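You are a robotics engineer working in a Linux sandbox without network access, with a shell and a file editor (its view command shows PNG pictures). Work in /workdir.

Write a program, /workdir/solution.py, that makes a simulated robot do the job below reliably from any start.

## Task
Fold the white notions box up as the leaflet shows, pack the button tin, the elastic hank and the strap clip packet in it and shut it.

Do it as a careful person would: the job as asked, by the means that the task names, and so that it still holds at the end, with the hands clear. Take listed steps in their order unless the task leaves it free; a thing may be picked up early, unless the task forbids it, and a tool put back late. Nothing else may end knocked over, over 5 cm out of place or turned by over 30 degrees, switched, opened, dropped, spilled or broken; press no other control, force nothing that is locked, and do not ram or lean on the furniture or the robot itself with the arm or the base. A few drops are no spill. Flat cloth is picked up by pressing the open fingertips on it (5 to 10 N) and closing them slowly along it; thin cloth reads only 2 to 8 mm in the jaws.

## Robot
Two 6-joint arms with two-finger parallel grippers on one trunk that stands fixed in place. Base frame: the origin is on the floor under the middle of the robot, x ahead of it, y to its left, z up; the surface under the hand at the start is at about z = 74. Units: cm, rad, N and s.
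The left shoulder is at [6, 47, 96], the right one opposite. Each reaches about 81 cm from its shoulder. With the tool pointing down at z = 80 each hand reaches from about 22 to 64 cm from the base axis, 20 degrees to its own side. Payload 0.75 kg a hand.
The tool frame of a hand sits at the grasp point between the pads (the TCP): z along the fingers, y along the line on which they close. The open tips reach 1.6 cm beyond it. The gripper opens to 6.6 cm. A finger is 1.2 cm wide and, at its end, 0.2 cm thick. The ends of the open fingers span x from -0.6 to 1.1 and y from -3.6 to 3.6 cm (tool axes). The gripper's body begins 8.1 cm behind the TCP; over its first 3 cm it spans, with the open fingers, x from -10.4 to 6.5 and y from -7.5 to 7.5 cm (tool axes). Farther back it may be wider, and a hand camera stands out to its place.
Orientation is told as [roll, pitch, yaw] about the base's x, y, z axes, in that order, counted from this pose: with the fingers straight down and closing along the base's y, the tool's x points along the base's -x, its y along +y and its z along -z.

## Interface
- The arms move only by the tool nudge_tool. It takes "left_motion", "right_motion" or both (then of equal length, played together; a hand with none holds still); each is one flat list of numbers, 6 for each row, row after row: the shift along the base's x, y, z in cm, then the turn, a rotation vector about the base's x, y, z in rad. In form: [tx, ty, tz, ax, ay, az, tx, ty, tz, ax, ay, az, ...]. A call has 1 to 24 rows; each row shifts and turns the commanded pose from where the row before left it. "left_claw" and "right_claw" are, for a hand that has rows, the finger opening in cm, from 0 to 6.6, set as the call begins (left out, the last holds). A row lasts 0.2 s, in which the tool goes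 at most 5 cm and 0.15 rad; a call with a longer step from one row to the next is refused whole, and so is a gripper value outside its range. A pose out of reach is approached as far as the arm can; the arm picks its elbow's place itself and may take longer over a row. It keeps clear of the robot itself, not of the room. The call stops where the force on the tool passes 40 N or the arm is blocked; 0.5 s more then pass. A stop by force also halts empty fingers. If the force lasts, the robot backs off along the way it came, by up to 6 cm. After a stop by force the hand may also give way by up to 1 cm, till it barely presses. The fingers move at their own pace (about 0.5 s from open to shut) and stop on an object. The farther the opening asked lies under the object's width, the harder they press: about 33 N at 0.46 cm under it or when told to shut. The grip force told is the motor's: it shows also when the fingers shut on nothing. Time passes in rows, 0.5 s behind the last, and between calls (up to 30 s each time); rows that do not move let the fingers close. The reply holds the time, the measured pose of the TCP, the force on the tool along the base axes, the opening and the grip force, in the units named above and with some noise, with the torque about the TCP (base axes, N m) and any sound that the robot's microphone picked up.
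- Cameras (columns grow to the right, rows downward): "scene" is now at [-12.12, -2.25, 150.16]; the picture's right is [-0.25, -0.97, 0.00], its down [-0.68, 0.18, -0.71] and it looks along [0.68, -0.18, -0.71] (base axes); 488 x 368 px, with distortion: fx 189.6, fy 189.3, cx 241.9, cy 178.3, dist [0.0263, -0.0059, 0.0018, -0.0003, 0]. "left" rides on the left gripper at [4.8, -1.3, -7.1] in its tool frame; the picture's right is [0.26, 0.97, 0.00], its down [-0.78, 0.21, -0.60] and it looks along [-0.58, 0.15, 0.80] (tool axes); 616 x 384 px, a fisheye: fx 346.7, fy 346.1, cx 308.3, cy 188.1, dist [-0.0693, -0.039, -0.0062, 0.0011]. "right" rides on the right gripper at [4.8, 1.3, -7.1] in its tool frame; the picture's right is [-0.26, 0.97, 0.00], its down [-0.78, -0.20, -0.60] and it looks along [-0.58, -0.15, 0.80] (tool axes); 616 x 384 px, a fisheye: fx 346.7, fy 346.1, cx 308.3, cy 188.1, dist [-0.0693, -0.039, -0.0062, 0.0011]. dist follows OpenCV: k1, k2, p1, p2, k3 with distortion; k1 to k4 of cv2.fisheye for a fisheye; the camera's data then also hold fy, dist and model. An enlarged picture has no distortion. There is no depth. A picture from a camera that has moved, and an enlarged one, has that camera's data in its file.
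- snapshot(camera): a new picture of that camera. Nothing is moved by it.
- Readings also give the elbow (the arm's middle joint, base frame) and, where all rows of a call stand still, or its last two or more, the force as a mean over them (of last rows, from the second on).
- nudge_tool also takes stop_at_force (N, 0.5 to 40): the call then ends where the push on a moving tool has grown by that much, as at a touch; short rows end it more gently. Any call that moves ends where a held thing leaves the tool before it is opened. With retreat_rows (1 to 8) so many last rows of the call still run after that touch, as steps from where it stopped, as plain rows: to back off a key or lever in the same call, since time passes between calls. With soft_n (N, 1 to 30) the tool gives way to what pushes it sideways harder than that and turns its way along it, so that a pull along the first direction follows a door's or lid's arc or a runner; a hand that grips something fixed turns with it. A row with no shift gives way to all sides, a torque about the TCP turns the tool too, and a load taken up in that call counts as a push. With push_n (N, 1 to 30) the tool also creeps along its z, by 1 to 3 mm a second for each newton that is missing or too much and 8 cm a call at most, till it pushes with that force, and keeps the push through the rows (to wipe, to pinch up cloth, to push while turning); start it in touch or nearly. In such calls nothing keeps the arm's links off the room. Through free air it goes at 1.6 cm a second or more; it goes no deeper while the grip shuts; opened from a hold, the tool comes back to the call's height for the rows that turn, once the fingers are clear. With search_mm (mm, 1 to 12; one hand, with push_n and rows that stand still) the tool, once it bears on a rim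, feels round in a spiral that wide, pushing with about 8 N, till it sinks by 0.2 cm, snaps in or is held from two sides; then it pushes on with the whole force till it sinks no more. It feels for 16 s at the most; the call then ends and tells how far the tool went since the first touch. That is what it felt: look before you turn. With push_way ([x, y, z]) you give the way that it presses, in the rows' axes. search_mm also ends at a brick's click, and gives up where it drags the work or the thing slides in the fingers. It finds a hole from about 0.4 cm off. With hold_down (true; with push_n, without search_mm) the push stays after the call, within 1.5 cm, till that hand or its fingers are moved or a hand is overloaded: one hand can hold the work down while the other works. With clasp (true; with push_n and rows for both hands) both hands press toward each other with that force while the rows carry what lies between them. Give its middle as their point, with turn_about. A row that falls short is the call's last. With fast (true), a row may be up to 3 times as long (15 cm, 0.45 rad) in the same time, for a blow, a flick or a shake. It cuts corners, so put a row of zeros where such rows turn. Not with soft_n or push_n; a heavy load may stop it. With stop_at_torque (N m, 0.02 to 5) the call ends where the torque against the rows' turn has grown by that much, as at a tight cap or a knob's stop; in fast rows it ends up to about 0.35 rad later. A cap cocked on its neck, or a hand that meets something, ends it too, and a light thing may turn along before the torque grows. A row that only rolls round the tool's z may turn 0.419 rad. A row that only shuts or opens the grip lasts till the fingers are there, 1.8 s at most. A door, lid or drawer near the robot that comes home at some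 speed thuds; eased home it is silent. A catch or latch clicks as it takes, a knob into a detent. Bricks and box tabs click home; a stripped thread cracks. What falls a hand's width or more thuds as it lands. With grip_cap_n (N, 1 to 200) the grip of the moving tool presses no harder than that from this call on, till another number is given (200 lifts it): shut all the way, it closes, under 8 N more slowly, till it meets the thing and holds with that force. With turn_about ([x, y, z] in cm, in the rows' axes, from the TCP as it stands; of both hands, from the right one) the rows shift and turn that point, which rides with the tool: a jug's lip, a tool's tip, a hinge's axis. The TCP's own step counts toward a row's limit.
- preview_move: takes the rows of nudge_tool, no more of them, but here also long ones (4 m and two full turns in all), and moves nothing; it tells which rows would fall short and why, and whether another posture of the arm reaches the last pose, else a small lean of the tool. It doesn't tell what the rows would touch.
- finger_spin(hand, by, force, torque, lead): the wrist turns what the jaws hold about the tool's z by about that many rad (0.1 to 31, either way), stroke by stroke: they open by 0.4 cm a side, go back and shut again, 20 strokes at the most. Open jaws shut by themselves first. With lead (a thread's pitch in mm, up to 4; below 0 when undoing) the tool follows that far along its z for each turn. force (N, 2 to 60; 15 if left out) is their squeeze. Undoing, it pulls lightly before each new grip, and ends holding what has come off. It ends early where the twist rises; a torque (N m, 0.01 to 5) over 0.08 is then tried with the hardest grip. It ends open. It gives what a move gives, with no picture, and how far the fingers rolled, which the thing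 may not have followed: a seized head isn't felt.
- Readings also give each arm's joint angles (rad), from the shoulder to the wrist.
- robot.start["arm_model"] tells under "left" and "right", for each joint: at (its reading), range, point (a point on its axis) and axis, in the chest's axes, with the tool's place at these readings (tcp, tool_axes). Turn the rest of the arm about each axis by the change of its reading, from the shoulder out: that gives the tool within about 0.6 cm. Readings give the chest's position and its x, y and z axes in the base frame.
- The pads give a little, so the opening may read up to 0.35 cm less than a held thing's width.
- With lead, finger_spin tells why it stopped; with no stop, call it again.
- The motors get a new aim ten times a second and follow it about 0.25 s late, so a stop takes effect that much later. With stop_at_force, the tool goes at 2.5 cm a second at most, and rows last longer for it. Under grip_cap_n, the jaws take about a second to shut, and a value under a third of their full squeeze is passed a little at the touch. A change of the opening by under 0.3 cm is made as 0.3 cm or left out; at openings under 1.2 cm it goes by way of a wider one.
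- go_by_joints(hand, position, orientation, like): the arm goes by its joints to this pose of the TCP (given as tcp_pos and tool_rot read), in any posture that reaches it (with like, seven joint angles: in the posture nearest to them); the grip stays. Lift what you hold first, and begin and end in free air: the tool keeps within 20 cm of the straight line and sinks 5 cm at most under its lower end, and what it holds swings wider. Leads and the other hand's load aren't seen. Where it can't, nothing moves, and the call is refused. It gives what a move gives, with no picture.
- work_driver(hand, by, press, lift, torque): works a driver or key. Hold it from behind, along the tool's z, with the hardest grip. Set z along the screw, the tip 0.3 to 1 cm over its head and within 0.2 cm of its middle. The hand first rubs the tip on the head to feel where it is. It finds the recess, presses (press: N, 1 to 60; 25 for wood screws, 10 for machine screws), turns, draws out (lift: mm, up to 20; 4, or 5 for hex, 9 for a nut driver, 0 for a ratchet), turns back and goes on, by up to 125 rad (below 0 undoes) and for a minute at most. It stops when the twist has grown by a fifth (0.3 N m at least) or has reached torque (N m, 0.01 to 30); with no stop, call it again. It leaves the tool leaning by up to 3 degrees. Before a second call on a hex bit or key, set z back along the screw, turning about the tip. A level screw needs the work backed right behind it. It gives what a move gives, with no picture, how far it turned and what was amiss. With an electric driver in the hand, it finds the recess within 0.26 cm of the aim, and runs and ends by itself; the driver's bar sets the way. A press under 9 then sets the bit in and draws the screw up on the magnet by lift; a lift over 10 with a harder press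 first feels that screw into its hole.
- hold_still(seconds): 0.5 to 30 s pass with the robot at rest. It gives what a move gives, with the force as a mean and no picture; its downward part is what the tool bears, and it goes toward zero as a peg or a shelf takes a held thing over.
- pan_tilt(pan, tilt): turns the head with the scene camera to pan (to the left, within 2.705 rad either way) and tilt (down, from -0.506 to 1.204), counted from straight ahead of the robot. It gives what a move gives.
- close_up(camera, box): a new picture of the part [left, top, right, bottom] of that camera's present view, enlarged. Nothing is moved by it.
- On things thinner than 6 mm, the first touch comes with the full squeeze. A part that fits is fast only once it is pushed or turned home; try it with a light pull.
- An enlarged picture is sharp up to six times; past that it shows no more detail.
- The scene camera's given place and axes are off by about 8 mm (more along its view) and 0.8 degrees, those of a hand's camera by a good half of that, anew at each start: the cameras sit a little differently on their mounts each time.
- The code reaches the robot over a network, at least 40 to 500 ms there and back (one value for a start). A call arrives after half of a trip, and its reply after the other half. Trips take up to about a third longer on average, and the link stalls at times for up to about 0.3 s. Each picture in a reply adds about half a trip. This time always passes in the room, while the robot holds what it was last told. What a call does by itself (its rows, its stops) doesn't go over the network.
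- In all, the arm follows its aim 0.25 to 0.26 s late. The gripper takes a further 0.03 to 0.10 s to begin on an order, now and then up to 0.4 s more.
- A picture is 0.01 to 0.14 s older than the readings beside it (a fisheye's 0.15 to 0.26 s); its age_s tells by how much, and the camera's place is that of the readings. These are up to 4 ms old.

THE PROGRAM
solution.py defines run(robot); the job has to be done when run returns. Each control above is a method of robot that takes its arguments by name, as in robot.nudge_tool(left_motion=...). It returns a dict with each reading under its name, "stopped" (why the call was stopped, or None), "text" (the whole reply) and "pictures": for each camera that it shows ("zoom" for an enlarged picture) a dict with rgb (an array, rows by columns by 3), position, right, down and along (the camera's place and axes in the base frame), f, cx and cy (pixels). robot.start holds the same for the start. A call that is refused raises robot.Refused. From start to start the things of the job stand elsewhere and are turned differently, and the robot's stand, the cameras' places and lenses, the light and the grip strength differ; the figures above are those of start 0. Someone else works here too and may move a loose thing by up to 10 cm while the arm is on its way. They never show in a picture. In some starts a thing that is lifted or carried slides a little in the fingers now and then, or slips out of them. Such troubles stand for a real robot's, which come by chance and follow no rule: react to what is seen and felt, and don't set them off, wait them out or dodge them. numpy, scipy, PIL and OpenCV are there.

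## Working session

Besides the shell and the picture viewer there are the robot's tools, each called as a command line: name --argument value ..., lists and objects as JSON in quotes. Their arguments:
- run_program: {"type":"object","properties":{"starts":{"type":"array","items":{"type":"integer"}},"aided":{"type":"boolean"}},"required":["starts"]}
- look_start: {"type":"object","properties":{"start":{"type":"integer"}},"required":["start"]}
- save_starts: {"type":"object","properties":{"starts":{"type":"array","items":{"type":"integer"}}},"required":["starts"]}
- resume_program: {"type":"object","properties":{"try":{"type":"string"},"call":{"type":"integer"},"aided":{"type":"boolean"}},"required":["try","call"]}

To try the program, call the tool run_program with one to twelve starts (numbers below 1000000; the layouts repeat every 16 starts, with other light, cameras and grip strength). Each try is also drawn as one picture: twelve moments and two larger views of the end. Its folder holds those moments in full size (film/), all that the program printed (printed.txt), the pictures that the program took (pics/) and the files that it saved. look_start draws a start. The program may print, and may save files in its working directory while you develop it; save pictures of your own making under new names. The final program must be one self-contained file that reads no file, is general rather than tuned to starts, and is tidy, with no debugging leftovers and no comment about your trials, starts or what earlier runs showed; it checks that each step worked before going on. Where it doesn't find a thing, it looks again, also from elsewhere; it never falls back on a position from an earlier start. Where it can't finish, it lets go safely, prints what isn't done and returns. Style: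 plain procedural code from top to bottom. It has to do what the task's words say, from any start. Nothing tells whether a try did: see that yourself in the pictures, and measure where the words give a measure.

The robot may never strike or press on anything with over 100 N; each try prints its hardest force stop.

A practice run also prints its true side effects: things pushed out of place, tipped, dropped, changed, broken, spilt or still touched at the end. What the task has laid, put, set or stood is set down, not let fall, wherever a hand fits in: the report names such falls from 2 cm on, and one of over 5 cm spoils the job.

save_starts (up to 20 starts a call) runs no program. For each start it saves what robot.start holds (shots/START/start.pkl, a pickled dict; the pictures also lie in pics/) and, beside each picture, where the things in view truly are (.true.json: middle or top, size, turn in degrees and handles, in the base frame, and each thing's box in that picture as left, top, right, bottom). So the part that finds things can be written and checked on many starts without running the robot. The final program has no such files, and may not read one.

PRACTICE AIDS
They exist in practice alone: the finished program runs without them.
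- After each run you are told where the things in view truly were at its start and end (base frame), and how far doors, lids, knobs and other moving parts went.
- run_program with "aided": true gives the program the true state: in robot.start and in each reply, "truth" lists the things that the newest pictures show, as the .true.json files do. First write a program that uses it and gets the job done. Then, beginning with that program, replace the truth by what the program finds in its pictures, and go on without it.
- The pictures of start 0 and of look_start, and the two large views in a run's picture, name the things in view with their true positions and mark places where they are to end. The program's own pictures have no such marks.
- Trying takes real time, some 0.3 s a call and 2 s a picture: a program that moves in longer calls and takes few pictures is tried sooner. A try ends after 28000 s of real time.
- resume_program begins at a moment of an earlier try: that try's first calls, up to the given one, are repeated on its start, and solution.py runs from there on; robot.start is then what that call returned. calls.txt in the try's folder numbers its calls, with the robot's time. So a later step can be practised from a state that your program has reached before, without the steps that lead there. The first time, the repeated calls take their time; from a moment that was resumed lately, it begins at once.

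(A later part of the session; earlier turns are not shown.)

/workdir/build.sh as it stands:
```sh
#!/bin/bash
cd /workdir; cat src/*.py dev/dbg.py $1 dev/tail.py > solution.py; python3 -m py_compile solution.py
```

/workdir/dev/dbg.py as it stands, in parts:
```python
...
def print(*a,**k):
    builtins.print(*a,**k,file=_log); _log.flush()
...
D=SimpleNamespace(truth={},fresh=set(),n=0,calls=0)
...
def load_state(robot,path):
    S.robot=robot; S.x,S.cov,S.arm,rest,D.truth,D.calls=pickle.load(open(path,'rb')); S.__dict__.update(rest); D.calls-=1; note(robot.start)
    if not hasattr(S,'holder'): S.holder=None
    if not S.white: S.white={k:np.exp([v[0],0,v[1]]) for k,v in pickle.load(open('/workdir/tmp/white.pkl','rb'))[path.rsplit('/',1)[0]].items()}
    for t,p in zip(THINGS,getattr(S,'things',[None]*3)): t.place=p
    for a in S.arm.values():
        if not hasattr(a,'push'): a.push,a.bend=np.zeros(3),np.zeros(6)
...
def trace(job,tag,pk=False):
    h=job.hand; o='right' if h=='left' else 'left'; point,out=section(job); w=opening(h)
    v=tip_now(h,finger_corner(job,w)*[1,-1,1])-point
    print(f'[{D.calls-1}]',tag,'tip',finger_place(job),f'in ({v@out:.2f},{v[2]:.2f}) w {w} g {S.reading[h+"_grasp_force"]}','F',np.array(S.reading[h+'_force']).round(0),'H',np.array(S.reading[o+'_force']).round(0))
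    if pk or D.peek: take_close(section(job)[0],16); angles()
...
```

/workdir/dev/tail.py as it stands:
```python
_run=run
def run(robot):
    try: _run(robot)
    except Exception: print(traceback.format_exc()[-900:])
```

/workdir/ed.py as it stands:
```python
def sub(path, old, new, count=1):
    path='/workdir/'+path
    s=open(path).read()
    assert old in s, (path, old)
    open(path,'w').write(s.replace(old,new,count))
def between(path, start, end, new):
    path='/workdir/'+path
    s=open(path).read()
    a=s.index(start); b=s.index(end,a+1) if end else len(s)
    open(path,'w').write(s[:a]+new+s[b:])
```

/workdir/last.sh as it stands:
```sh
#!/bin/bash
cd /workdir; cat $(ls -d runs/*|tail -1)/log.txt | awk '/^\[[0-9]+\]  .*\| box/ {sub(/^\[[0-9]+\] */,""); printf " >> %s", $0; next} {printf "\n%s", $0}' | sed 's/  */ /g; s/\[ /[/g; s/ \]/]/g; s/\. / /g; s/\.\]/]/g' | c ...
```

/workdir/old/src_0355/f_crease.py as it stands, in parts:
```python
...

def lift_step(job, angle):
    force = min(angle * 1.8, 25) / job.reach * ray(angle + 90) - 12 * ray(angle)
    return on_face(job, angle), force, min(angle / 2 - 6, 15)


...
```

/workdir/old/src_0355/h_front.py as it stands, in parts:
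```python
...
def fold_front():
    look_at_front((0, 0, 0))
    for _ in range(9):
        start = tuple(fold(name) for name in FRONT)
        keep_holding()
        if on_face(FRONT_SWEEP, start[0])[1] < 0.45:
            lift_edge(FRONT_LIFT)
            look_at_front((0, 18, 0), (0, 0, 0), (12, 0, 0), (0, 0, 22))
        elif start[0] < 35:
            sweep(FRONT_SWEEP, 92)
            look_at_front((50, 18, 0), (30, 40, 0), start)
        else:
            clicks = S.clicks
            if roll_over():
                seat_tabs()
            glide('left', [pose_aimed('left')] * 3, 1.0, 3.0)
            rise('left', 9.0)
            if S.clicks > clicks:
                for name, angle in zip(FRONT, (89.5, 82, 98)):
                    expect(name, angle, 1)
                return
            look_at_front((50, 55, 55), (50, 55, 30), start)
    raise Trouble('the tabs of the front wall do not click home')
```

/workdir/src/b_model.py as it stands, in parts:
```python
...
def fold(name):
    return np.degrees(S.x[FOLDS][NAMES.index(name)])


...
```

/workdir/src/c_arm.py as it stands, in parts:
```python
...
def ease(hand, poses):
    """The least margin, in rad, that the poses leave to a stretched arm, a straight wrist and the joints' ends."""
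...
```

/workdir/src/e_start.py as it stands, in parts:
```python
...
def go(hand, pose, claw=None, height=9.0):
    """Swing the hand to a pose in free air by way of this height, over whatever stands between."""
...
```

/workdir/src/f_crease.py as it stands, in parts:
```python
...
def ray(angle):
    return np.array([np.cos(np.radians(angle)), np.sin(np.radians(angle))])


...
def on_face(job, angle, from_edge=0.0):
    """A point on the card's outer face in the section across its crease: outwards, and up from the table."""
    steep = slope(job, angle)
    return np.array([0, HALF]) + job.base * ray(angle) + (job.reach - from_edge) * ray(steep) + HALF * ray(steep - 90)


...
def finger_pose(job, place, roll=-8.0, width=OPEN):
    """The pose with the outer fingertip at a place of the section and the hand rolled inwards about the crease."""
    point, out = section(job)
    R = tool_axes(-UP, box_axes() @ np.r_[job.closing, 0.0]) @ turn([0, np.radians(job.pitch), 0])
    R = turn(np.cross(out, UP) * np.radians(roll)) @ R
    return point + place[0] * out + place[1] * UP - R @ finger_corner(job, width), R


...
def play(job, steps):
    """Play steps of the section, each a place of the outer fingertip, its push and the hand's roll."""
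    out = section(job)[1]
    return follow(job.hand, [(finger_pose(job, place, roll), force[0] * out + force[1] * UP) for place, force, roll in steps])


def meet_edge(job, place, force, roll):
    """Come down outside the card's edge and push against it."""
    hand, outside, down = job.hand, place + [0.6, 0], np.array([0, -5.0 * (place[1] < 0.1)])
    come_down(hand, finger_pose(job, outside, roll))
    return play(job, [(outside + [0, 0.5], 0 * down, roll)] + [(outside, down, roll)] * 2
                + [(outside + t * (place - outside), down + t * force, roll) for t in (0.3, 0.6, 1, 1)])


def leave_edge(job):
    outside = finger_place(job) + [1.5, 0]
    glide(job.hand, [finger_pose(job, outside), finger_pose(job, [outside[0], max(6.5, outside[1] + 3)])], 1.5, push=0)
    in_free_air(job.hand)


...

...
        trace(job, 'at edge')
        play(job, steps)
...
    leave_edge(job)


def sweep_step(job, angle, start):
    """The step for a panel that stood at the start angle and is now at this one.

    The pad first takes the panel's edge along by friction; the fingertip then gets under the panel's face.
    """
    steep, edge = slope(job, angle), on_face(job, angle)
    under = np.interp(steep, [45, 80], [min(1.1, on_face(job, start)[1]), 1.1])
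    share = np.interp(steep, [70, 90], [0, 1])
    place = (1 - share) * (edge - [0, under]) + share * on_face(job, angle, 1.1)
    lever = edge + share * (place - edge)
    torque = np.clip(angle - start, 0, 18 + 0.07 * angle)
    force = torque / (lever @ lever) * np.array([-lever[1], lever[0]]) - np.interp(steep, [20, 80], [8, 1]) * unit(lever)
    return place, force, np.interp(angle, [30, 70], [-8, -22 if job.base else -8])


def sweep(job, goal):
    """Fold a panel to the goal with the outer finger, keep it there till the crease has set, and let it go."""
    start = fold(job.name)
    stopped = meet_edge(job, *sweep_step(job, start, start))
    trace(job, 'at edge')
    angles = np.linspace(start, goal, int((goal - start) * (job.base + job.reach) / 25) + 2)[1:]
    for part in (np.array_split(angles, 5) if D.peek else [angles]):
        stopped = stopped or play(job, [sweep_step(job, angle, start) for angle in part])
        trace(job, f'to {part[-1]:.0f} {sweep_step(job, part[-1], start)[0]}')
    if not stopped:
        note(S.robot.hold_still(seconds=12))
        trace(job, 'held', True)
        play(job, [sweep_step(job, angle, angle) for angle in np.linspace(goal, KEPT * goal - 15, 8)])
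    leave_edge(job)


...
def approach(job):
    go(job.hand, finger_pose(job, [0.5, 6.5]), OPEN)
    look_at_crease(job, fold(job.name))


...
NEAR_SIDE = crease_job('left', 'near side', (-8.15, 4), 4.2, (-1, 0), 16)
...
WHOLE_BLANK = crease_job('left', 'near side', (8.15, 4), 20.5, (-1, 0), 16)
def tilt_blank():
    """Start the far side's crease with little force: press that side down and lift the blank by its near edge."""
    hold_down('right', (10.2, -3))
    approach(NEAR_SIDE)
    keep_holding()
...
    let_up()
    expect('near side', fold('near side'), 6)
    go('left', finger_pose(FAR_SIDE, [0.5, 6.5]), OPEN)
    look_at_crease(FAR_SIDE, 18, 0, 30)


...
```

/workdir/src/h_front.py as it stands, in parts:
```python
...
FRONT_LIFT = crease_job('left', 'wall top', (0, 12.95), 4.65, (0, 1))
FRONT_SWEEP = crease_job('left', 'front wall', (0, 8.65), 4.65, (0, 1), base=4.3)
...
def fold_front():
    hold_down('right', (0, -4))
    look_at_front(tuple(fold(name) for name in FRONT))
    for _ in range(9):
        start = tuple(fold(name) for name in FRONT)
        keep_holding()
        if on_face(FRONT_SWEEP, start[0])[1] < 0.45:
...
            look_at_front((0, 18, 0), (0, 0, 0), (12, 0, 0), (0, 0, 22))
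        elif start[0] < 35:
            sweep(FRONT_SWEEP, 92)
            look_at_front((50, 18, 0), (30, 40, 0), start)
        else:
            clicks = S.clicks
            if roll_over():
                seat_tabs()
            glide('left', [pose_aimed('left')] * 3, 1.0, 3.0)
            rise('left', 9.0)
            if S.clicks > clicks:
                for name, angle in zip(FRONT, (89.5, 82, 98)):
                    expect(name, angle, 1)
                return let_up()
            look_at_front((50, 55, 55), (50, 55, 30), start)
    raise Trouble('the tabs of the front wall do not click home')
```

```bash
cd /workdir; ./last.sh 170
```

```text
[49] fit left share 1.00 n 159 sur 0.8 place [38.03 3.76] -2.5 >> true | box [38.0, 3.1] -3 
[52] at edge tip [20.71 0.1] in (14.19,1.03) w 6.59 g 0.1 F [-7 6 3] H [5 6 27]
[54] to 45 [14.6 14.59] tip [13.9 14.37] in (7.38,15.32) w 6.59 g 0.1 F [-7 8 -0] H [2 4 28]
[55] held tip [13.81 14.41] in (7.28,15.36) w 6.59 g 0.0 F [-2 3 1] H [3 5 27] >> FS=3 | box [38.0, 3.1] -3 3
[66] fit left share 1.00 n 184 sur 1.3 place [38.18 3.71] -2.7 FS=9 >> true FS=9 | box [38.0, 3.2] -3 
[76] fit left share 1.00 n 159 sur 1.4 place [38.15 3.79] -2.2 FS=8 >> true FS=9 | box [38.0, 3.1] -3 
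[79] met tip [4.18 -0.06] in (-2.37,0.67) w 6.59 g 0.0 F [-11 8 9] H [0 0 25]
[80] pressed tip [4.14 0.09] in (-2.45,0.18) w 6.59 g 0.0 F [-18 8 21] H [15 8 24]
[81] rolled tip [3.62 2.03] in (-1.02,0.29) w 4.96 g 16.2 F [-24 8 25] H [11 2 25]
[86] fit left share 1.00 n 156 sur 2.0 place [38.46 3.75] -2.7 FS=6 NS=8 >> true FS=9 NS=9 | box [38.1, 3.0] -3 
[89] at edge tip [4.52 -0.11] in (-2.01,0.81) w 6.59 g 0.4 F [-12 8 14] H [6 6 16]
[90] to 148 [-2.55 1.92] tip [-2.47 2.2] in (-8.99,3.12) w 6.59 g 0.0 F [-9 7 16] H [4 3 17]
[91] held tip [-2.69 1.94] in (-9.21,2.88) w 6.59 g 0.1 F [-6 5 12] H [3 3 18] >> FS=9 NS=147 NFE=-28 NBE=-28 | box [38.2, 2.9] -4 
[96] fit left share 0.94 n 113 sur 0.8 place [38.47 3.63] -3.1 FS=7 NS=88 NFE=-12 NBE=-12 >> true FS=9 NS=87 NFE=-13 NBE=-13 | box [38.2, 2.9] -4 
[101] fit left share 1.00 n 175 sur 0.9 place [38.28 3.47] -3.7 FS=10 NS=87 NFE=-12 NBE=-12 >> true FS=9 NS=87 NFE=-13 NBE=-13 | box [38.2, 2.9] -4 
[104] at edge tip [4.11 -0.01] in (-2.42,0.92) w 6.59 g 0.3 F [20 -10 -1] H [1 1 20]
[106] to 157 [-2.79 1.5] tip [-2.44 1.92] in (-8.97,2.78) w 6.59 g 0.0 F [7 -3 17] H [1 3 18]
[107] held tip [-2.63 1.67] in (-9.17,2.55) w 6.59 g 0.1 F [5 -1 16] H [2 1 20] >> FS=145 NS=87 FFE=-25 NFE=-13 FBE=-25 NBE=-13 | box [37.8, 3.0] -2 
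[112] fit left share 0.97 n 149 sur 2.2 place [37.39 3.41] -2.7 FS=87 NS=86 FFE=-11 NFE=-12 FBE=-12 NBE=-12 >> true FS=86 NS=87 FFE=-10 NFE=-13 FBE=-10 NBE=-13 | box [37.
[126] fit right share 0.99 n 96 sur 0.8 place [37.63 3.57] -1.8 FS=87 NS=86 FFE=-11 NFE=-12 FBE=-12 NBE=-12 >> true FS=86 NS=87 FFE=-10? NFE=-13 FBE=-10 NBE=-13 | box [37
[128] met tip [3.48 0.01] in (-3.08,0.71) w 6.59 g 0.2 F [-11 -7 4] H [5 -9 25]
[129] pressed tip [3.47 0.16] in (-3.12,0.24) w 6.59 g 0.2 F [-19 -5 19] H [4 2 28]
[130] rolled tip [2.72 2.08] in (-1.86,0.29) w 4.92 g 14.5 F [-25 -6 25] H [5 1 28]
[135] fit right share 0.98 n 92 sur 0.6 place [37.5 3.78] -0.9 FS=87 NS=86 FFE=-11 NFE=-12 FBE=-12 NBE=-12 nwing=15 >> true FS=86 NS=87 FFE=-10? NFE=-13 FBE=-10 NBE=-13 n
[137] at edge tip [4.06 0.03] in (-2.48,0.92) w 6.62 g 0.1 F [-19 -7 22] H [3 -2 25]
[138] to 155 [-2.07 1.28] tip [-2.41 1.1] in (-8.93,2.07) w 6.59 g 0.1 F [-5 -3 8] H [2 -3 24]
[139] held tip [-2.47 1.02] in (-8.99,1.97) w 6.59 g 0.1 F [-4 -2 6] H [2 -1 25] >> FS=86 NS=87 FFE=-10? NFE=-13 FBE=-10 NBE=-13 nwing=162 | box [37.4, 3.4] -1 
[144] POOR FIT right share 0.76 n 79 shows False t 1.2
[146] fit scene share 0.93 n 317 sur 0.6 place [37.52 3.84] -0.4 FS=87 NS=88 FFE=-11 NFE=-13 FBE=-12 NBE=-13 nwing=98 >> true FS=86 NS=87 FFE=-10? NFE=-13 FBE=-10 NBE=-13
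[146] POOR FIT right share 0.76 n 79 shows False t 1.2
[146] fit right share 0.76 n 79 sur 0.4 place [37.51 3.78] -0.3 FS=87 NS=86 FFE=-11 NFE=-12 FBE=-12 NBE=-12 nwing=105 >> true FS=86 NS=87 FFE=-10? NFE=-13 FBE=-10 NBE=-13
[148] POOR FIT right share 1.00 n 34 shows False t 1.1
[150] fit right share 0.90 n 88 sur 0.8 place [37.38 3.76] -0.2 FS=87 NS=86 FFE=-11 NFE=-12 FBE=-12 NBE=-12 nwing=98 >> true FS=86 NS=87 FFE=-10? NFE=-13 FBE=-10 NBE=-13 
[154] fit right share 0.98 n 98 sur 0.6 place [37.49 3.77] -0.2 FS=87 NS=86 FFE=-11 NFE=-12 FBE=-12 NBE=-12 fwing=2 nwing=98 >> true FS=86 NS=87 FFE=-10? NFE=-13 FBE=-10 
[156] met tip [3.38 0.04] in (-3.17,0.76) w 6.59 g 0.1 F [15 5 -1] H [0 1 26]
[157] pressed tip [3.36 0.18] in (-3.22,0.31) w 6.59 g 0.1 F [27 8 21] H [-4 -3 26]
[158] rolled tip [2.22 2.12] in (-2.22,0.39) w 4.77 g 12.0 F [25 8 19] H [-3 -5 24]
[163] fit right share 0.98 n 96 sur 0.9 place [37.73 3.68] -2.4 FS=87 NS=86 FFE=-11 NFE=-12 FBE=-12 NBE=-12 fwing=14 nwing=97 >> true FS=86 NS=87 FFE=-10? NFE=-13 FBE=-10
[165] at edge tip [3.31 0] in (-3.21,0.98) w 6.59 g 0.2 F [14 5 2] H [-4 6 31]
[166] to 150 [-1.96 1.45] tip [-2.55 0.85] in (-9.06,1.87) w 6.59 g 0.5 F [7 3 6] H [-3 4 32]
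[167] held tip [-2.73 0.63] in (-9.24,1.67) w 6.59 g 0.0 F [4 2 8] H [-2 3 32] >> FS=86 NS=87 FFE=-10? NFE=-13 FBE=-10 NBE=-13 fwing=172 nwing=97 | box [37.8, 3.2] -3 
[172] fit right share 0.96 n 117 sur 0.7 place [37.76 3.65] -2.5 FS=87 NS=86 FFE=-11 NFE=-12 FBE=-12 NBE=-12 fwing=104 nwing=97 >> true FS=86 NS=87 FFE=-10? NFE=-13 FBE=-
[186] fit right share 1.00 n 69 sur 0.6 place [37.76 3.58] -2.4 FS=87 NS=86 FFE=-11 NFE=-12 FBE=-12 NBE=-12 fwing=103 nwing=97 >> true FS=86 NS=87 FFE=-10? NFE=-13 FBE=-1
[189] met tip [3.71 0.06] in (-2.84,0.77) w 6.59 g 0.3 F [-11 -16 16] H [1 -4 28]
[190] pressed tip [3.33 0.14] in (-3.00,0.32) w 6.33 g 0.1 F [-5 -16 16] H [0 4 23]
[191] rolled tip [2.6 2.07] in (-1.97,0.36) w 4.88 g 14.5 F [-8 -23 22] H [1 3 24]
[196] fit right share 1.00 n 68 sur 0.4 place [37.64 3.73] -2.3 FS=87 NS=86 FFE=-11 NFE=-12 FBE=-12 NBE=-12 fwing=103 nwing=97 flap=13 >> true FS=86 NS=87 FFE=-10? NFE=-1
[198] at edge tip [3.76 0.03] in (-2.76,0.94) w 6.59 g 0.0 F [-11 -17 20] H [-4 3 33]
[199] to 112 [-0.69 2.26] tip [-1.67 2.4] in (-8.17,3.44) w 6.59 g 0.1 F [-6 -9 2] H [-2 3 33]
[200] held tip [-1.91 2.39] in (-8.41,3.43) w 6.59 g 0.0 F [-3 -6 2] H [-2 1 33] >> FS=86 NS=87 FFE=-10? NFE=-13 FBE=-10 NBE=-13 fwing=103 nwing=97 flap=131 | box [37.7, 
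[205] fit right share 0.97 n 68 sur 0.9 place [37.69 3.77] -2.2 FS=87 NS=86 FFE=-11 NFE=-12 FBE=-12 NBE=-12 fwing=105 nwing=97 flap=79 >> true FS=86 NS=87 FFE=-10? NFE=-1
```

```bash
cd /workdir; cat > tmp/edit.py <<'EOF'
from ed import *
sub('src/f_crease.py','''def sweep(job, start, goal):
    """Fold a panel to the goal with the outer finger, keep it there till the crease has set, and let it go."""
''','''def sweep(job, goal):
    """Fold a panel to the goal with the outer finger, keep it there till the crease has set, and let it go."""
    start = fold(job.name)
''')
sub('src/f_crease.py',"sweep(job, start, goal)","sweep(job, goal)")
sub('src/g_ears.py',"sweep(job, fold(job.name), goal)","sweep(job, goal)")
sub('src/h_front.py',"sweep(FRONT_SWEEP, start[0], 92)","sweep(FRONT_SWEEP, 92)")
sub('src/h_front.py',"lift_edge(FRONT_LIFT)","lift_edge(FRONT_LIFT, 52, 12)")
between('src/f_crease.py',"def lift_step(","def sweep_step(",'''def lift_edge(job, goal, inwards):
    """Push a fingertip against a flat panel's cut edge and take it up by friction till the crease breaks."""
    steps = [(on_face(job, angle), min(angle * 1.8, 25) / job.reach * ray(angle + 90) - inwards * ray(angle), min(angle / 2 - 6, 15))
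             for angle in goal * np.linspace(0, 1, 17) ** 1.4]
    if not meet_edge(job, *steps[0]):
        trace(job, 'at edge')
        play(job, steps)
    trace(job, f'to {steps[-1][0]}', D.peek)
    leave_edge(job)


''')
sub('src/f_crease.py',"    sweep(WHOLE_BLANK, np.degrees(on_face(NEAR_SIDE, fold('near side'))[1] / WHOLE_BLANK.reach), 45)\n","    lift_edge(WHOLE_BLANK, 45, 10)\n")
EOF
PYTHONPATH=. python3 tmp/edit.py
cat > dev/e209.py <<'EOF'
def run(robot):
    load_state(robot,'/workdir/runs/087_start16/fold_sides_39.pkl')
    j=WHOLE_BLANK
    print(ease('left',[finger_pose(j,on_face(j,a),min(a/2-6,15)) for a in range(0,46,3)]))
    D.peek=True
    tilt_blank()
    approach(NEAR_SIDE)
EOF
./build.sh dev/e209.py
```

```text
(no output)
```

resume_program --try "087_start16" --call 39 --aided true

```text
start 16: the program ran to its end; ended at 92 s after 27 calls; force stops 0; side effects: none; picture: runs/092_start16/film.png
truly, at the start (base frame, cm): white notions box middle [39.9, 5.2, 74.1], turned 168.0 degrees; button tin middle [29.4, 29.4, 75.0], turned -63.0 degrees; white notions box inside top [39.8, 5.1, 74.3], turned 168.0 degrees; elastic hank middle [39.1, 30.6, 74.9], turned -125.0 degrees; strap clip packet middle [38.7, -38.5, 75.0], turned -89.0 degrees; white notions box inner wall middle [43.2, 20.6, 74.1], turned to 0.0 degrees (shut 90.0, open 0.0); white notions box wall top middle [42.7, 18.2, 74.1], turned to -0.0 degrees (shut 90.0, open 0.0); white notions box right front ear middle [32.1, 18.2, 74.1], turned to -0.0 degrees (shut 90.0, open 0.0); white notions box front wall middle [42.2, 15.8, 74.1], turned to -0.0 degrees (shut 90.0, open 0.0); white notions box left front ear middle [52.3, 13.8, 74.1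], turned to -0.0 degrees (shut 90.0, open 0.0); white notions box lid middle [35.4, -15.4, 74.1], turned to 0.0 degrees (shut 90.0, open 0.0); white notions box back wall middle [37.5, -5.4, 74.1], turned to -0.0 degrees (shut 90.0, open 0.0); white notions box right lid wing middle [26.2, -13.7, 74.1], turned to 0.0 degrees (shut 90.0, open 0.0); white notions box right back ear middle [27.5, -3.1, 74.1], turned to 0.0 degrees (shut 90.0, open 0.0); white notions box right side middle [29.8, 7.4, 74.1], turned to 0.0 degrees (shut 90.0, open 0.0); white notions box left lid wing middle [44.4, -17.7, 74.1], turned to 0.0 degrees (shut 90.0, open 0.0)
truly, at the end (base frame, cm): white notions box middle [38.1, 3.2, 74.1], turned 177.0 degrees; button tin middle [29.4, 29.4, 75.0], turned -63.0 degrees; white notions box inside top [38.0, 3.0, 74.3], turned 177.0 degrees; elastic hank middle [39.1, 30.6, 74.9], turned -125.0 degrees; strap clip packet middle [38.7, -38.5, 75.0], turned -89.0 degrees; white notions box right side middle [27.8, 3.7, 74.2], turned to 0.6 degrees (shut 90.0, open 0.0); white notions box right front ear middle [28.3, 14.7, 74.2], turned to 0.0 degrees (shut 90.0, open 0.0); white notions box front wall middle [38.6, 14.0, 74.2], turned to 0.4 degrees (shut 90.0, open 0.0); white notions box wall top middle [38.7, 16.5, 74.2], turned to 0.4 degrees (shut 90.0, open 0.0); white notions box inner wall middle [38.8, 18.9, 74.2], turned to -0.0 degrees (shut 90.0, open 0.0); white notions box right back ear middle [27.3, -7.1, 74.2], turned to 0.0 degrees (shut 90.0, open 0.0); white notions box back wall middle [37.5, -7.6, 74.2], turned to 0.0 degrees (shut 90.0, open 0.0); white notions box left side middle [48.3, 2.7, 74.5], turned to 9.8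 degrees (shut 90.0, open 0.0); white notions box left front ear middle [48.8, 13.7, 74.5], turned to 0.1 degrees (shut 90.0, open 0.0); white notions box left back ear middle [47.8, -8.0, 74.6], turned to 1.3 degrees (shut 90.0, open 0.0); white notions box lid middle [37.1, -17.9, 74.2], turned to -0.0 degrees (shut 90.0, open 0.0)
truly, parts that move: white notions box inner wall turns from 90 (shut) to 0 (open) degrees: 0 at the start, 0 to 0 on the way, -0 at the end; white notions box wall top turns from 90 (shut) to 0 (open) degrees: -0 at the start, -0 to 0.4 on the way, 0.4 at the end; white notions box right front ear turns from 90 (shut) to 0 (open) degrees: -0 at the start, -0 to 0.1 on the way, 0 at the end; white notions box front wall turns from 90 (shut) to 0 (open) degrees: -0 at the start, -0 to 1.1 on the way, 0.4 at the end; white notions box left front ear turns from 90 (shut) to 0 (open) degrees: -0 at the start, -0 to 0.1 on the way, 0.1 at the end; white notions box lid turns from 90 (shut) to 0 (open) degrees: 0 at the start, -0.1 to 0 on the way, -0 at the end; white notions box back wall turns from 90 (shut) to 0 (open) degrees: -0 at the start, -0.1 to 13.3 on the way, 0 at the end; white notions box right lid wing turns from 90 (shut) to 0 (open) degrees: 0 at the start, 0 to 0.1 on the way, 0.1 at the end
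```

```bash
cd /workdir; ./last.sh 170
```

```text
0.28873007579779786
[48] fit left share 1.00 n 159 sur 1.5 place [38.13 3.78] -2.1 >> true | box [38.0, 3.1] -3 
[50] at edge tip [20.44 0.01] in (13.89,0.72) w 6.59 g 0.3 F [-12 8 10] H [-1 -1 27] >> | box [38.0, 3.1] -3 
[52] to [14.6 14.54] tip [14.98 14.12] in (8.61,12.47) w 6.59 g 0.3 F [-17 8 3] H [-0 2 27] >> FS=42 NS=6 BW=13 fwing=4 | box [40.2, 3.1] -3 42
[61] fit left share 1.00 n 186 sur 1.0 place [38.14 3.72] -2.9 FS=10 >> true FS=10 fwing=4? | box [38.1, 3.2] -3 
[66] fit left share 1.00 n 158 sur 1.8 place [38.13 3.86] -2.1 FS=8 >> true FS=10 fwing=4? | box [38.1, 3.2] -3 
```

```bash
cd /workdir; ls; wc -l src/*.py dev/dbg.py dev/full.py dev/tail.py; cat mk.sh build.sh
```

```text
__pycache__
build.sh
dev
ed.py
last.sh
mk.sh
mont.py
old
pics
runs
shots
solution.py
src
start0
sum.py
tmp
   71 src/a_base.py
  147 src/b_model.py
  275 src/c_arm.py
  366 src/d_vision.py
  124 src/e_start.py
  285 src/f_crease.py
   76 src/g_ears.py
   90 src/h_front.py
  239 src/i_items.py
  154 src/j_lid.py
   50 src/k_run.py
  101 dev/dbg.py
   36 dev/full.py
    4 dev/tail.py
 2018 total
#!/bin/bash
# mk.sh [python lines overriding RESUME/VERBOSE/UNTIL ...]
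cd /workdir; (cat dev/full.py; echo "UNTIL='shut_lid'"; for l in "$@"; do echo "$l"; done) > tmp/exp.py; ./build.sh tmp/exp.py
#!/bin/bash
cd /workdir; cat src/*.py dev/dbg.py $1 dev/tail.py > solution.py; python3 -m py_compile solution.py
```

```bash
cd /workdir; cat src/a_base.py src/b_model.py src/c_arm.py
```

```text
"""Fold the notions box, pack it and shut it.

Lengths are in cm, fold angles in degrees. In the box's own frame x points away from the robot,
y towards the double front wall and z up; the lid lies on the side of negative y.
"""
import re
from types import SimpleNamespace

import cv2
import numpy as np
from scipy.ndimage import map_coordinates
from scipy.optimize import least_squares
from scipy.spatial import ConvexHull
from scipy.spatial.transform import Rotation

HANDS = ('left', 'right')
UP = np.array([0.0, 0.0, 1.0])
S = SimpleNamespace(clicks=0, holder=None, spot=None, white={})


class Trouble(Exception):
    """A step can't be finished."""


# ---------------------------------------------------------------- geometry

def unit(v):
    return np.asarray(v, float) / np.linalg.norm(v)


def turn(vector):
    return Rotation.from_rotvec(vector).as_matrix()


def turn_vector(matrix):
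    return Rotation.from_matrix(matrix).as_rotvec()


def wrap(angle):
    return (angle + np.pi) % (2 * np.pi) - np.pi


def tool_axes(fingers, closing):
    """Tool axes for fingers that point one way and close, as nearly as they can, along another."""
    z = unit(fingers)
    y = unit(np.asarray(closing, float) - z * np.dot(closing, z))
    return np.column_stack([np.cross(y, z), y, z])


def inside(points, outline):
    """Which of the points lie in the polygon."""
    a = np.asarray(outline, float)
    b = np.roll(a, -1, axis=0)
    x, y = points[:, :1], points[:, 1:2]
    crosses = (a[:, 1] > y) != (b[:, 1] > y)
    at = a[:, 0] + (y - a[:, 1]) * (b[:, 0] - a[:, 0]) / (b[:, 1] - a[:, 1] + 1e-12)
    return (crosses & (x < at)).sum(1) % 2 == 1


def mirror(points):
    return [(-x, y) for x, y in points[::-1]]


def both(half):
    return half + mirror(half)


def block(xs, ys, zs):
    return [(x, y, z) for x in xs for y in ys for z in zs]


# ---------------------------------------------------------------- the box

TABLE = 74.0
HALF = 0.15
SIDE = [(8.15, -8.35), (12.35, -8.35), (12.35, 8.35), (8.15, 8.35)]
FRONT_EAR = [(8.4, 8.32), (12.2, 8.32), (12.2, 11.78), (11.18, 13.8), (8.4, 13.8)]
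BACK_EAR = [(8.4, -13.28), (11.2, -13.28), (12.18, -11.3), (12.18, -8.33), (8.4, -8.33)]
WING = [(7.7, -28.5), (11.15, -27.15), (11.15, -17.32), (10.52, -16.05), (9.83, -14.95), (9.07, -14.11),
        (8.35, -13.65), (7.7, -13.5)]
INNER_WALL = [(7.8, 13.63), (7.5, 17.6), (6.16, 17.6), (6.02, 17.9), (2.9, 17.9), (2.72, 17.6)]
SLOT = [(2.65, 8.15), (6.25, 8.15), (6.25, 7.72), (2.65, 7.72)]

# Each panel of the flat blank: the panel it hangs on, a point of its crease, the way it runs from there, its outline.
PANELS = {
    'floor': (None, (0, 0), (0, 0), both([(8.15, -8.68), (8.15, 8.65)])),
    'far side': ('floor', (8.15, 0), (1, 0), SIDE),
    'near side': ('floor', (-8.15, 0), (-1, 0), mirror(SIDE)),
    'far front ear': ('far side', (10.3, 8.32), (0, 1), FRONT_EAR),
    'near front ear': ('near side', (-10.3, 8.32), (0, 1), mirror(FRONT_EAR)),
    'far back ear': ('far side', (10.3, -8.33), (0, -1), BACK_EAR),
    'near back ear': ('near side', (-10.3, -8.33), (0, -1), mirror(BACK_EAR)),
    'front wall': ('floor', (0, 8.65), (0, 1), both([(8.22, 8.65), (8.22, 12.95)])),
    'wall top': ('front wall', (0, 12.95), (0, 1), both([(7.8, 12.95), (7.8, 13.63)])),
    'inner wall': ('wall top', (0, 13.63), (0, 1), both(INNER_WALL)),
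    'back wall': ('floor', (0, -8.68), (0, -1), both([(8.1, -12.98), (8.1, -8.68)])),
    'lid': ('back wall', (0, -12.98), (0, -1), both([(7.7, -29.28), (7.7, -12.98)])),
    'far wing': ('lid', (7.7, -21), (1, 0), WING),
    'near wing': ('lid', (-7.7, -21), (-1, 0), mirror(WING)),
    'flap': ('lid', (0, -29.28), (0, -1), both([(6.05, -32.6), (7.16, -29.28)])),
}
NAMES = list(PANELS)
PIVOT = np.array([[*PANELS[n][1], 0.0] for n in NAMES])
HINGE = np.array([[PANELS[n][2][1], -PANELS[n][2][0], 0.0] for n in NAMES])


def ancestors(name):
    return [] if name is None else [name] + ancestors(PANELS[name][0])


CARRIES = np.array([[hinge in ancestors(panel) for hinge in NAMES] for panel in NAMES])


def cut_edges(step=0.35):
    """Points on both faces of the blank's cut edges: their panels, their places and the outward directions."""
    found = []
    loops = [(k, PANELS[n][3]) for k, n in enumerate(NAMES)] + [(0, SLOT), (0, mirror(SLOT))]
    for number, (k, outline) in enumerate(loops):
        for a, b in zip(np.array(outline), np.roll(outline, -1, axis=0)):
            length = np.linalg.norm(b - a)
            out = np.array([b[1] - a[1], a[0] - b[0]]) / length
            count = int(length / step + 0.3)
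            for p in a + np.outer((np.arange(count) + 0.5) / max(count, 1), b - a):
                joined = any(inside((p + 0.08 * out)[None], PANELS[n][3])[0] for n in NAMES)
                if number >= len(NAMES) or not joined:
                    found += [[k, *p, level, *out, 0] for level in (-HALF, HALF)]
    found = np.array(found)
    return found[:, 0].astype(int), found[:, 1:4], found[:, 4:7]


EDGE_PANEL, EDGE_AT, EDGE_OUT = cut_edges()


def panel_frames(place, folds):
    """The rotations and offsets that carry the flat panels into the base frame (folds in rad)."""
    turns = turn(HINGE * folds[:, None])
    Rs, ts = [turn(UP * place[2])], [np.array([place[0], place[1], TABLE + HALF])]
    for k in range(1, len(NAMES)):
        parent = NAMES.index(PANELS[NAMES[k]][0])
        Rs.append(Rs[parent] @ turns[k])
        ts.append(ts[parent] + Rs[parent] @ (PIVOT[k] - turns[k] @ PIVOT[k]))
    return np.array(Rs), np.array(ts)


def carried(frames, panels, points):
    return np.einsum('nij,nj->ni', frames[0][panels], points) + frames[1][panels]


def seen_edges(frames, eye):
    """Which edge points show a step from white card to the dark cut or the table, where, and along and across which ways."""
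    Rs, ts = frames
    points = carried(frames, EDGE_PANEL, EDGE_AT)
    face = Rs[EDGE_PANEL, :, 2] * np.sign(EDGE_AT[:, 2:])
    out = np.einsum('nij,nj->ni', Rs[EDGE_PANEL], EDGE_OUT)
    sight = (eye - points) / np.linalg.norm(eye - points, axis=1)[:, None]
    own_face, cut = (face * sight).sum(1) > 0.12, (out * sight).sum(1) > 0.3
    hidden, backed = np.zeros((2, len(points)), bool)
    for k, name in enumerate(NAMES):
        a, e = (points - ts[k]) @ Rs[k], (eye - ts[k]) @ Rs[k]
        for level in (-HALF, HALF):
            t = (level - a[:, 2]) / (e[2] - a[:, 2])
            hit = (EDGE_PANEL != k) & inside(a + t[:, None] * (e - a), PANELS[name][3])
            hidden |= hit & (t > 1e-4) & (t < 1)
            backed |= hit & (t < -1e-4) & (level * e[2] > 0)
    seen = ~hidden & np.where(cut, own_face | backed, own_face & ~backed)
    return seen, EDGE_AT * (1 - 0.25 * np.outer(cut, UP)), np.cross(out, face), np.where(cut[:, None], -face, out)


# ---------------------------------------------------------------- what is believed

# One vector holds the box's place, its folds, both arms' joint offsets and the head camera's error.
PLACE = slice(0, 3)
FOLDS = slice(3, 18)
OFFSET = {'left': slice(18, 24), 'right': slice(24, 30)}
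HEAD = slice(30, 36)


def reset_belief():
    S.x = np.zeros(36)
    joints = np.radians([2.5, 0.6, 0.8, 5, 3, 4])
    S.cov = np.diag(np.r_[10, 10, 1, np.full(15, 0.004), joints, joints, 0.8, 0.8, 0.8, 0.015, 0.015, 0.015] ** 2)


def fold(name):
    return np.degrees(S.x[FOLDS][NAMES.index(name)])


def fold_doubt(name):
    return np.degrees(np.sqrt(np.diag(S.cov)[FOLDS][NAMES.index(name)]))


def expect(name, angle, doubt):
    """Forget what was seen of a fold and take it to be at about this angle."""
    k = FOLDS.start + NAMES.index(name)
    S.x[k] = np.radians(angle)
    S.cov[k, :] = S.cov[:, k] = 0
    S.cov[k, k] = np.radians(doubt) ** 2


def loosen(shift, folds=0.0):
    """Allow for the box having slid, and its folds having changed, by about this much."""
    S.cov[PLACE, PLACE] += np.diag([shift, shift, shift / 10]) ** 2
    S.cov[FOLDS, FOLDS] += np.diag((np.abs(S.x[FOLDS]) > 0.1) * np.radians(folds)) ** 2


def box_axes():
    return turn(UP * S.x[2])


def at_box(point):
    """A point of the box's frame, whose z counts from the table, in the base frame."""
    return box_axes() @ np.asarray(point, float) + [S.x[0], S.x[1], TABLE]


def in_box(point):
    return (np.asarray(point, float) - [S.x[0], S.x[1], TABLE]) @ box_axes()


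# ---------------------------------------------------------------- the arms

TIP = np.array([0.3, 0.0, 1.6])
FINGER = [(x, y, z) for z, xs, ys in ((1.6, (-0.2, 0.8), (0.0, 0.2)), (-3.7, (-2.05, 2.15), (0.45, 2.1)),
                                      (-5.4, (-2.75, 3.25), (0.6, 2.8)), (-8.0, (-2.15, 2.65), (0.6, 2.8)))
          for x in xs for y in ys]
HAND_BODY = [block((-2.3, 2.8), (-7.7, 7.7), (-11, -8)), block((-3, 3.5), (-3, 3), (-22, -8)),
             block((-10.5, 0), (-2.8, 2.8), (-15.5, -9.5)), block((2, 6.3), (-2.6, 2.6), (-9.5, -5.8))]
OPEN = 6.6
STIFFNESS = np.array([84.0, 275.0, 290.0, 47.0, 90.0, 10.0])


def load_arm(hand):
    model = S.robot.start['arm_model'][hand]
    used = [k for k, axis in enumerate(model['axis']) if np.any(axis)]
    chest = np.array(S.robot.start['chest position'])
    return SimpleNamespace(
        used=used, at=np.array(model['at'])[used], range=np.array(model['range'])[used],
        axis=np.array([unit(model['axis'][k]) for k in used]), point=np.array(model['point'])[used] + chest,
        tcp=np.array(model['tcp']) + chest, axes=Rotation.from_matrix(np.array(model['tool_axes']).T).as_matrix(),
        aim=None, lead=None, push=None, bend=None, sent=None, moves=0, slack=np.zeros(6), mount=None)


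def chain(hand, q):
    """The TCP, the tool axes, and the joints' axes and points at these joint angles."""
    arm = S.arm[hand]
    R, t, axes, points = np.eye(3), np.zeros(3), [], []
    for axis, point, T in zip(arm.axis, arm.point, turn(arm.axis * (q - arm.at)[:, None])):
        axes.append(R @ axis)
        points.append(R @ point + t)
        t, R = t + R @ (point - T @ point), R @ T
    return R @ arm.tcp + t, R @ arm.axes, np.array(axes), np.array(points)


def solve_joints(hand, pose, q):
    """Joint angles near q for a pose of the TCP, and by how much they miss it."""
    low, high = S.arm[hand].range.T
    for _ in range(50):
        p, R, axes, points = chain(hand, q)
        miss = np.r_[pose[0] - p, 20 * turn_vector(pose[1] @ R.T)]
        if np.abs(miss).max() < 2e-3:
            break
        J = np.vstack([np.cross(axes, p - points).T, 20 * axes.T])
        step = np.linalg.solve(J.T @ J + 0.1 * np.eye(6), J.T @ miss)
        q = np.clip(q + step / max(1.0, np.abs(step).max() / 0.3), low + 0.02, high - 0.02)
    return q, np.abs(miss).max()


def posture(hand, pose):
    """Joint angles for a pose anywhere in reach, with the wrist not flipped; None if there are none."""
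    for roll in (0.0, 2.0, -2.0):
        q, miss = solve_joints(hand, pose, np.array([0.7, 0.5, 1.2, 0.0, 1.2, roll]))
        if miss < 0.02 and abs(q[3]) < 2.0:
            return q
    return None


def ease(hand, poses):
    """The least margin, in rad, that the poses leave to a stretched arm, a straight wrist and the joints' ends."""
    low, high = S.arm[hand].range.T
    q, least = posture(hand, poses[0]), 0.5
    if q is None:
        return -1.0
    for pose in poses:
        q, miss = solve_joints(hand, pose, q)
        least = min(least, q[2] - 0.25, abs(q[4]) - 0.1, (q - low).min(), (high - q).min(), 0.5 - 10 * miss)
    return least


def easiest(hand, choices, poses_for, enough=0.5):
    """The choice whose poses the arm takes most easily; the earlier choices are preferred."""
    return choices[int(np.argmax([min(enough, ease(hand, poses_for(c))) - 0.02 * k for k, c in enumerate(choices)]))]


def read_pose(hand):
    angles = Rotation.from_euler('xyz', S.reading[hand + '_tool_rot']).as_matrix()
    return np.array(S.reading[hand + '_tcp_pos'], float), angles @ np.diag([-1.0, 1.0, -1.0])


def read_joints(hand):
    """The motors' joint angles, worked out from the pose reading, which is the finer one."""
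    return solve_joints(hand, read_pose(hand), np.array(S.reading[hand + '_joint angles'])[S.arm[hand].used])[0]


def offset(hand):
    return S.x[OFFSET[hand]] + S.arm[hand].slack


def pose_now(hand):
    """Where the TCP truly is."""
    return chain(hand, read_joints(hand) + offset(hand))[:2]


def pose_aimed(hand):
    """Where the TCP would be if nothing were in its way."""
    return chain(hand, S.arm[hand].aim + offset(hand))[:2]


def tip_now(hand, point=TIP):
    p, R = pose_now(hand)
    return p + R @ point


def opening(hand):
    return S.reading[hand + '_grip_width']


def note(reply):
    if 'left_tcp_pos' in reply:
        S.reading = reply
    S.clicks += sum(line.count('click') for line in reply['text'].splitlines() if line.startswith('heard'))
    return reply


def give(hand, q):
    """How far the joints sag under the arm's weight, and how far friction lets them lag."""
    p, R, axes, points = chain(hand, q)
    elbow, grip = (np.cross(axes, centre - points)[:, 2] / 100 for centre in (points[2], p - 10 * R[:, 2]))
    sag = -np.array([0, 1.98, 0.99, 5.88, 3.07, 0]) * grip - [0, 1.32 * elbow[1], 0, 0, 0, 0]
    return np.radians(sag), np.radians([0.04, 0.13 + 1.4 * abs(grip[1]), 0.42, 0.2, 0.18, 0.22])


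def bend_for(hand, q, force):
    """How far the joints have to be told beyond their angles for the fingertips to push with this force."""
    p, R, axes, points = chain(hand, q)
    return np.cross(axes, (p + R @ TIP - points) / 100) @ force / STIFFNESS


def command_for(hand, q):
    """The pose to ask for, so that the motors come to rest at these angles."""
    arm = S.arm[hand]
    return chain(hand, q + arm.bend + arm.lead - give(hand, q)[0])[:2]


def start_from_here(hand):
    """Take the arm's aim to be where it stands."""
    arm = S.arm[hand]
    arm.aim, arm.moves = read_joints(hand), 0
    arm.lead, arm.push, arm.bend = np.zeros(6), np.zeros(3), np.zeros(6)
    arm.sent = command_for(hand, arm.aim)


def in_free_air(hand):
    """After a move on which the hand touched nothing, learn what the arm was truly told."""
    arm = S.arm[hand]
    q = read_joints(hand)
    gain = 1.0 if arm.moves == 0 else 0.5
    p, R = command_for(hand, q)
    arm.sent = arm.sent[0] + gain * (p - arm.sent[0]), turn(gain * turn_vector(R @ arm.sent[1].T)) @ arm.sent[1]
    arm.aim, arm.moves = q, arm.moves + 1


def row_to(hand, q, force):
    """The row that takes a hand on to true joint angles, leading each joint by its sag, friction and load.

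    A hard press on the table takes the arm's weight off the joints, and with it some of their friction.
    """
    arm, aim = S.arm[hand], q - offset(hand)
    lag, bend = give(hand, aim)[1] * np.interp(-force[2], [10, 18], [1, 0.5]), bend_for(hand, aim, force)
    arm.lead = np.clip(arm.lead + 8 * (aim + bend - arm.aim - arm.bend), -lag, lag)
    arm.aim, arm.bend, arm.push = aim, bend, force
    p, R = command_for(hand, aim)
    step, swing = p - arm.sent[0], turn_vector(R @ arm.sent[1].T)
    over = max(1.0, np.linalg.norm(step) / 4.9, np.linalg.norm(swing) / 0.148)
    arm.sent = arm.sent[0] + step / over, turn(swing / over) @ arm.sent[1]
    return [float(v) / over for v in (*step, *swing)]


def drive(paths, claws=None, pushes=None, loaded=False, **options):
    """Play paths of true joint angles, one set to a row. Returns why the motion was stopped, or None.

    A hand's push is given row by row, or as one force that is reached within three rows.
    Card that slides out between the fingers stops a call too; unless the hand is loaded, the motion then goes on.
    """
    count, steps = max(len(path) for path in paths.values()), {}
    for hand in HANDS:
        now, path = S.arm[hand].push, paths.get(hand, [S.arm[hand].aim + offset(hand)])
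        forces = (pushes or {}).get(hand, now)
        if np.ndim(forces) < 2:
            forces = now + np.outer(np.arange(1, min(3, count) + 1) / min(3, count), forces - now)
        steps[hand] = [(path[min(k, len(path) - 1)], forces[min(k, len(forces) - 1)]) for k in range(count + 3)]
    first, end, hands = 0, count, list(paths)
    while first < end:
        call = {hand + '_claw': float(width) for hand, width in (claws or {}).items()}
        for hand in hands:
            call[hand + '_motion'] = [v for step in steps[hand][first:min(first + 24, end)] for v in row_to(hand, *step)]
        stopped = note(S.robot.nudge_tool(**call, **options))['stopped']
        if not stopped:
            first += 24
            continue
        for hand in HANDS:
            start_from_here(hand)
        row = re.search(r'row (\d+).*left the tool', stopped)
        if loaded or not row:
            return stopped
        first, end, hands = first + max(1, int(row[1])), count + 3, HANDS
    return None


def line_path(hand, poses, pace):
    """Joint angles along straight lines through the poses, at this many cm to a row."""
    q = S.arm[hand].aim + offset(hand)
    p, R = chain(hand, q)[:2]
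    path = []
    for p_next, R_next in poses:
        swing = turn_vector(R_next @ R.T)
        count = max(1, int(np.ceil(max(np.linalg.norm(p_next - p) / pace, np.linalg.norm(swing) / min(0.11, 0.1 * pace)))))
        for t in np.arange(1, count + 1) / count:
            q, miss = solve_joints(hand, (p + t * (p_next - p), turn(t * swing) @ R), q)
            if miss > 0.5:
                raise Trouble(f'the {hand} hand does not reach {np.round(p_next, 1)}')
            path.append(q)
        p, R = p_next, R_next
    return path


def glide(hand, poses, pace=1.0, claw=None, push=None, **options):
    claws, pushes = (None if value is None else {hand: value} for value in (claw, push))
    return drive({hand: line_path(hand, poses, pace)}, claws, pushes, **options)


def follow(hand, steps, claw=None, **options):
    """Play poses, one to a row, each with the force that the fingertips are to push with there."""
    q, path = S.arm[hand].aim + offset(hand), []
    for pose, _ in steps:
        q, miss = solve_joints(hand, pose, q)
        if miss > 0.5:
            raise Trouble(f'the {hand} hand does not reach {np.round(pose[0], 1)}')
        path.append(q)
    forces = np.array([force for _, force in steps])
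    return drive({hand: path}, None if claw is None else {hand: claw}, {hand: forces}, **options)


def shift(hand, by, pace=1.0, **options):
    p, R = pose_aimed(hand)
    return glide(hand, [(p + by, R)], pace, **options)


def settle(hand, pose, within=0.17, tries=3):
    """Correct the hand, which touches nothing, until it stands at the pose."""
    for _ in range(tries):
        p, R = pose_now(hand)
        if np.linalg.norm(pose[0] - p) < within and np.linalg.norm(turn_vector(pose[1] @ R.T)) < 0.02:
            return
        glide(hand, [pose], 1.5)
        in_free_air(hand)


def joint_path(hand, pose):
    """Joint angles from here to a pose, with all joints turning evenly."""
    goal = posture(hand, pose)
    if goal is None:
        raise Trouble(f'the {hand} hand does not reach {np.round(pose[0], 1)}')
    start = S.arm[hand].aim + offset(hand)
    fine = [chain(hand, start + t * (goal - start))[:2] for t in np.linspace(0, 1, 11)]
    rate = max(max(np.linalg.norm(b[0] - a[0]) / 3.5, np.linalg.norm(turn_vector(b[1] @ a[1].T)) / 0.115)
               for a, b in zip(fine, fine[1:]))
    count = max(1, int(np.ceil(10 * rate)))
    return [start + (goal - start) * k / count for k in range(1, count + 1)]


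def travel(poses, claws=None):
    """Swing one or both hands through free air."""
    stopped = drive({hand: joint_path(hand, pose) for hand, pose in poses.items()}, claws)
    for hand in poses:
        in_free_air(hand)
    return stopped


def box_pose(point, fingers, closing, on_hand=TIP):
    """The pose that puts a point of the hand at a point of the box, with directions in the box's frame."""
    R = box_axes() @ tool_axes(fingers, closing)
    return at_box(point) - R @ on_hand, R
```

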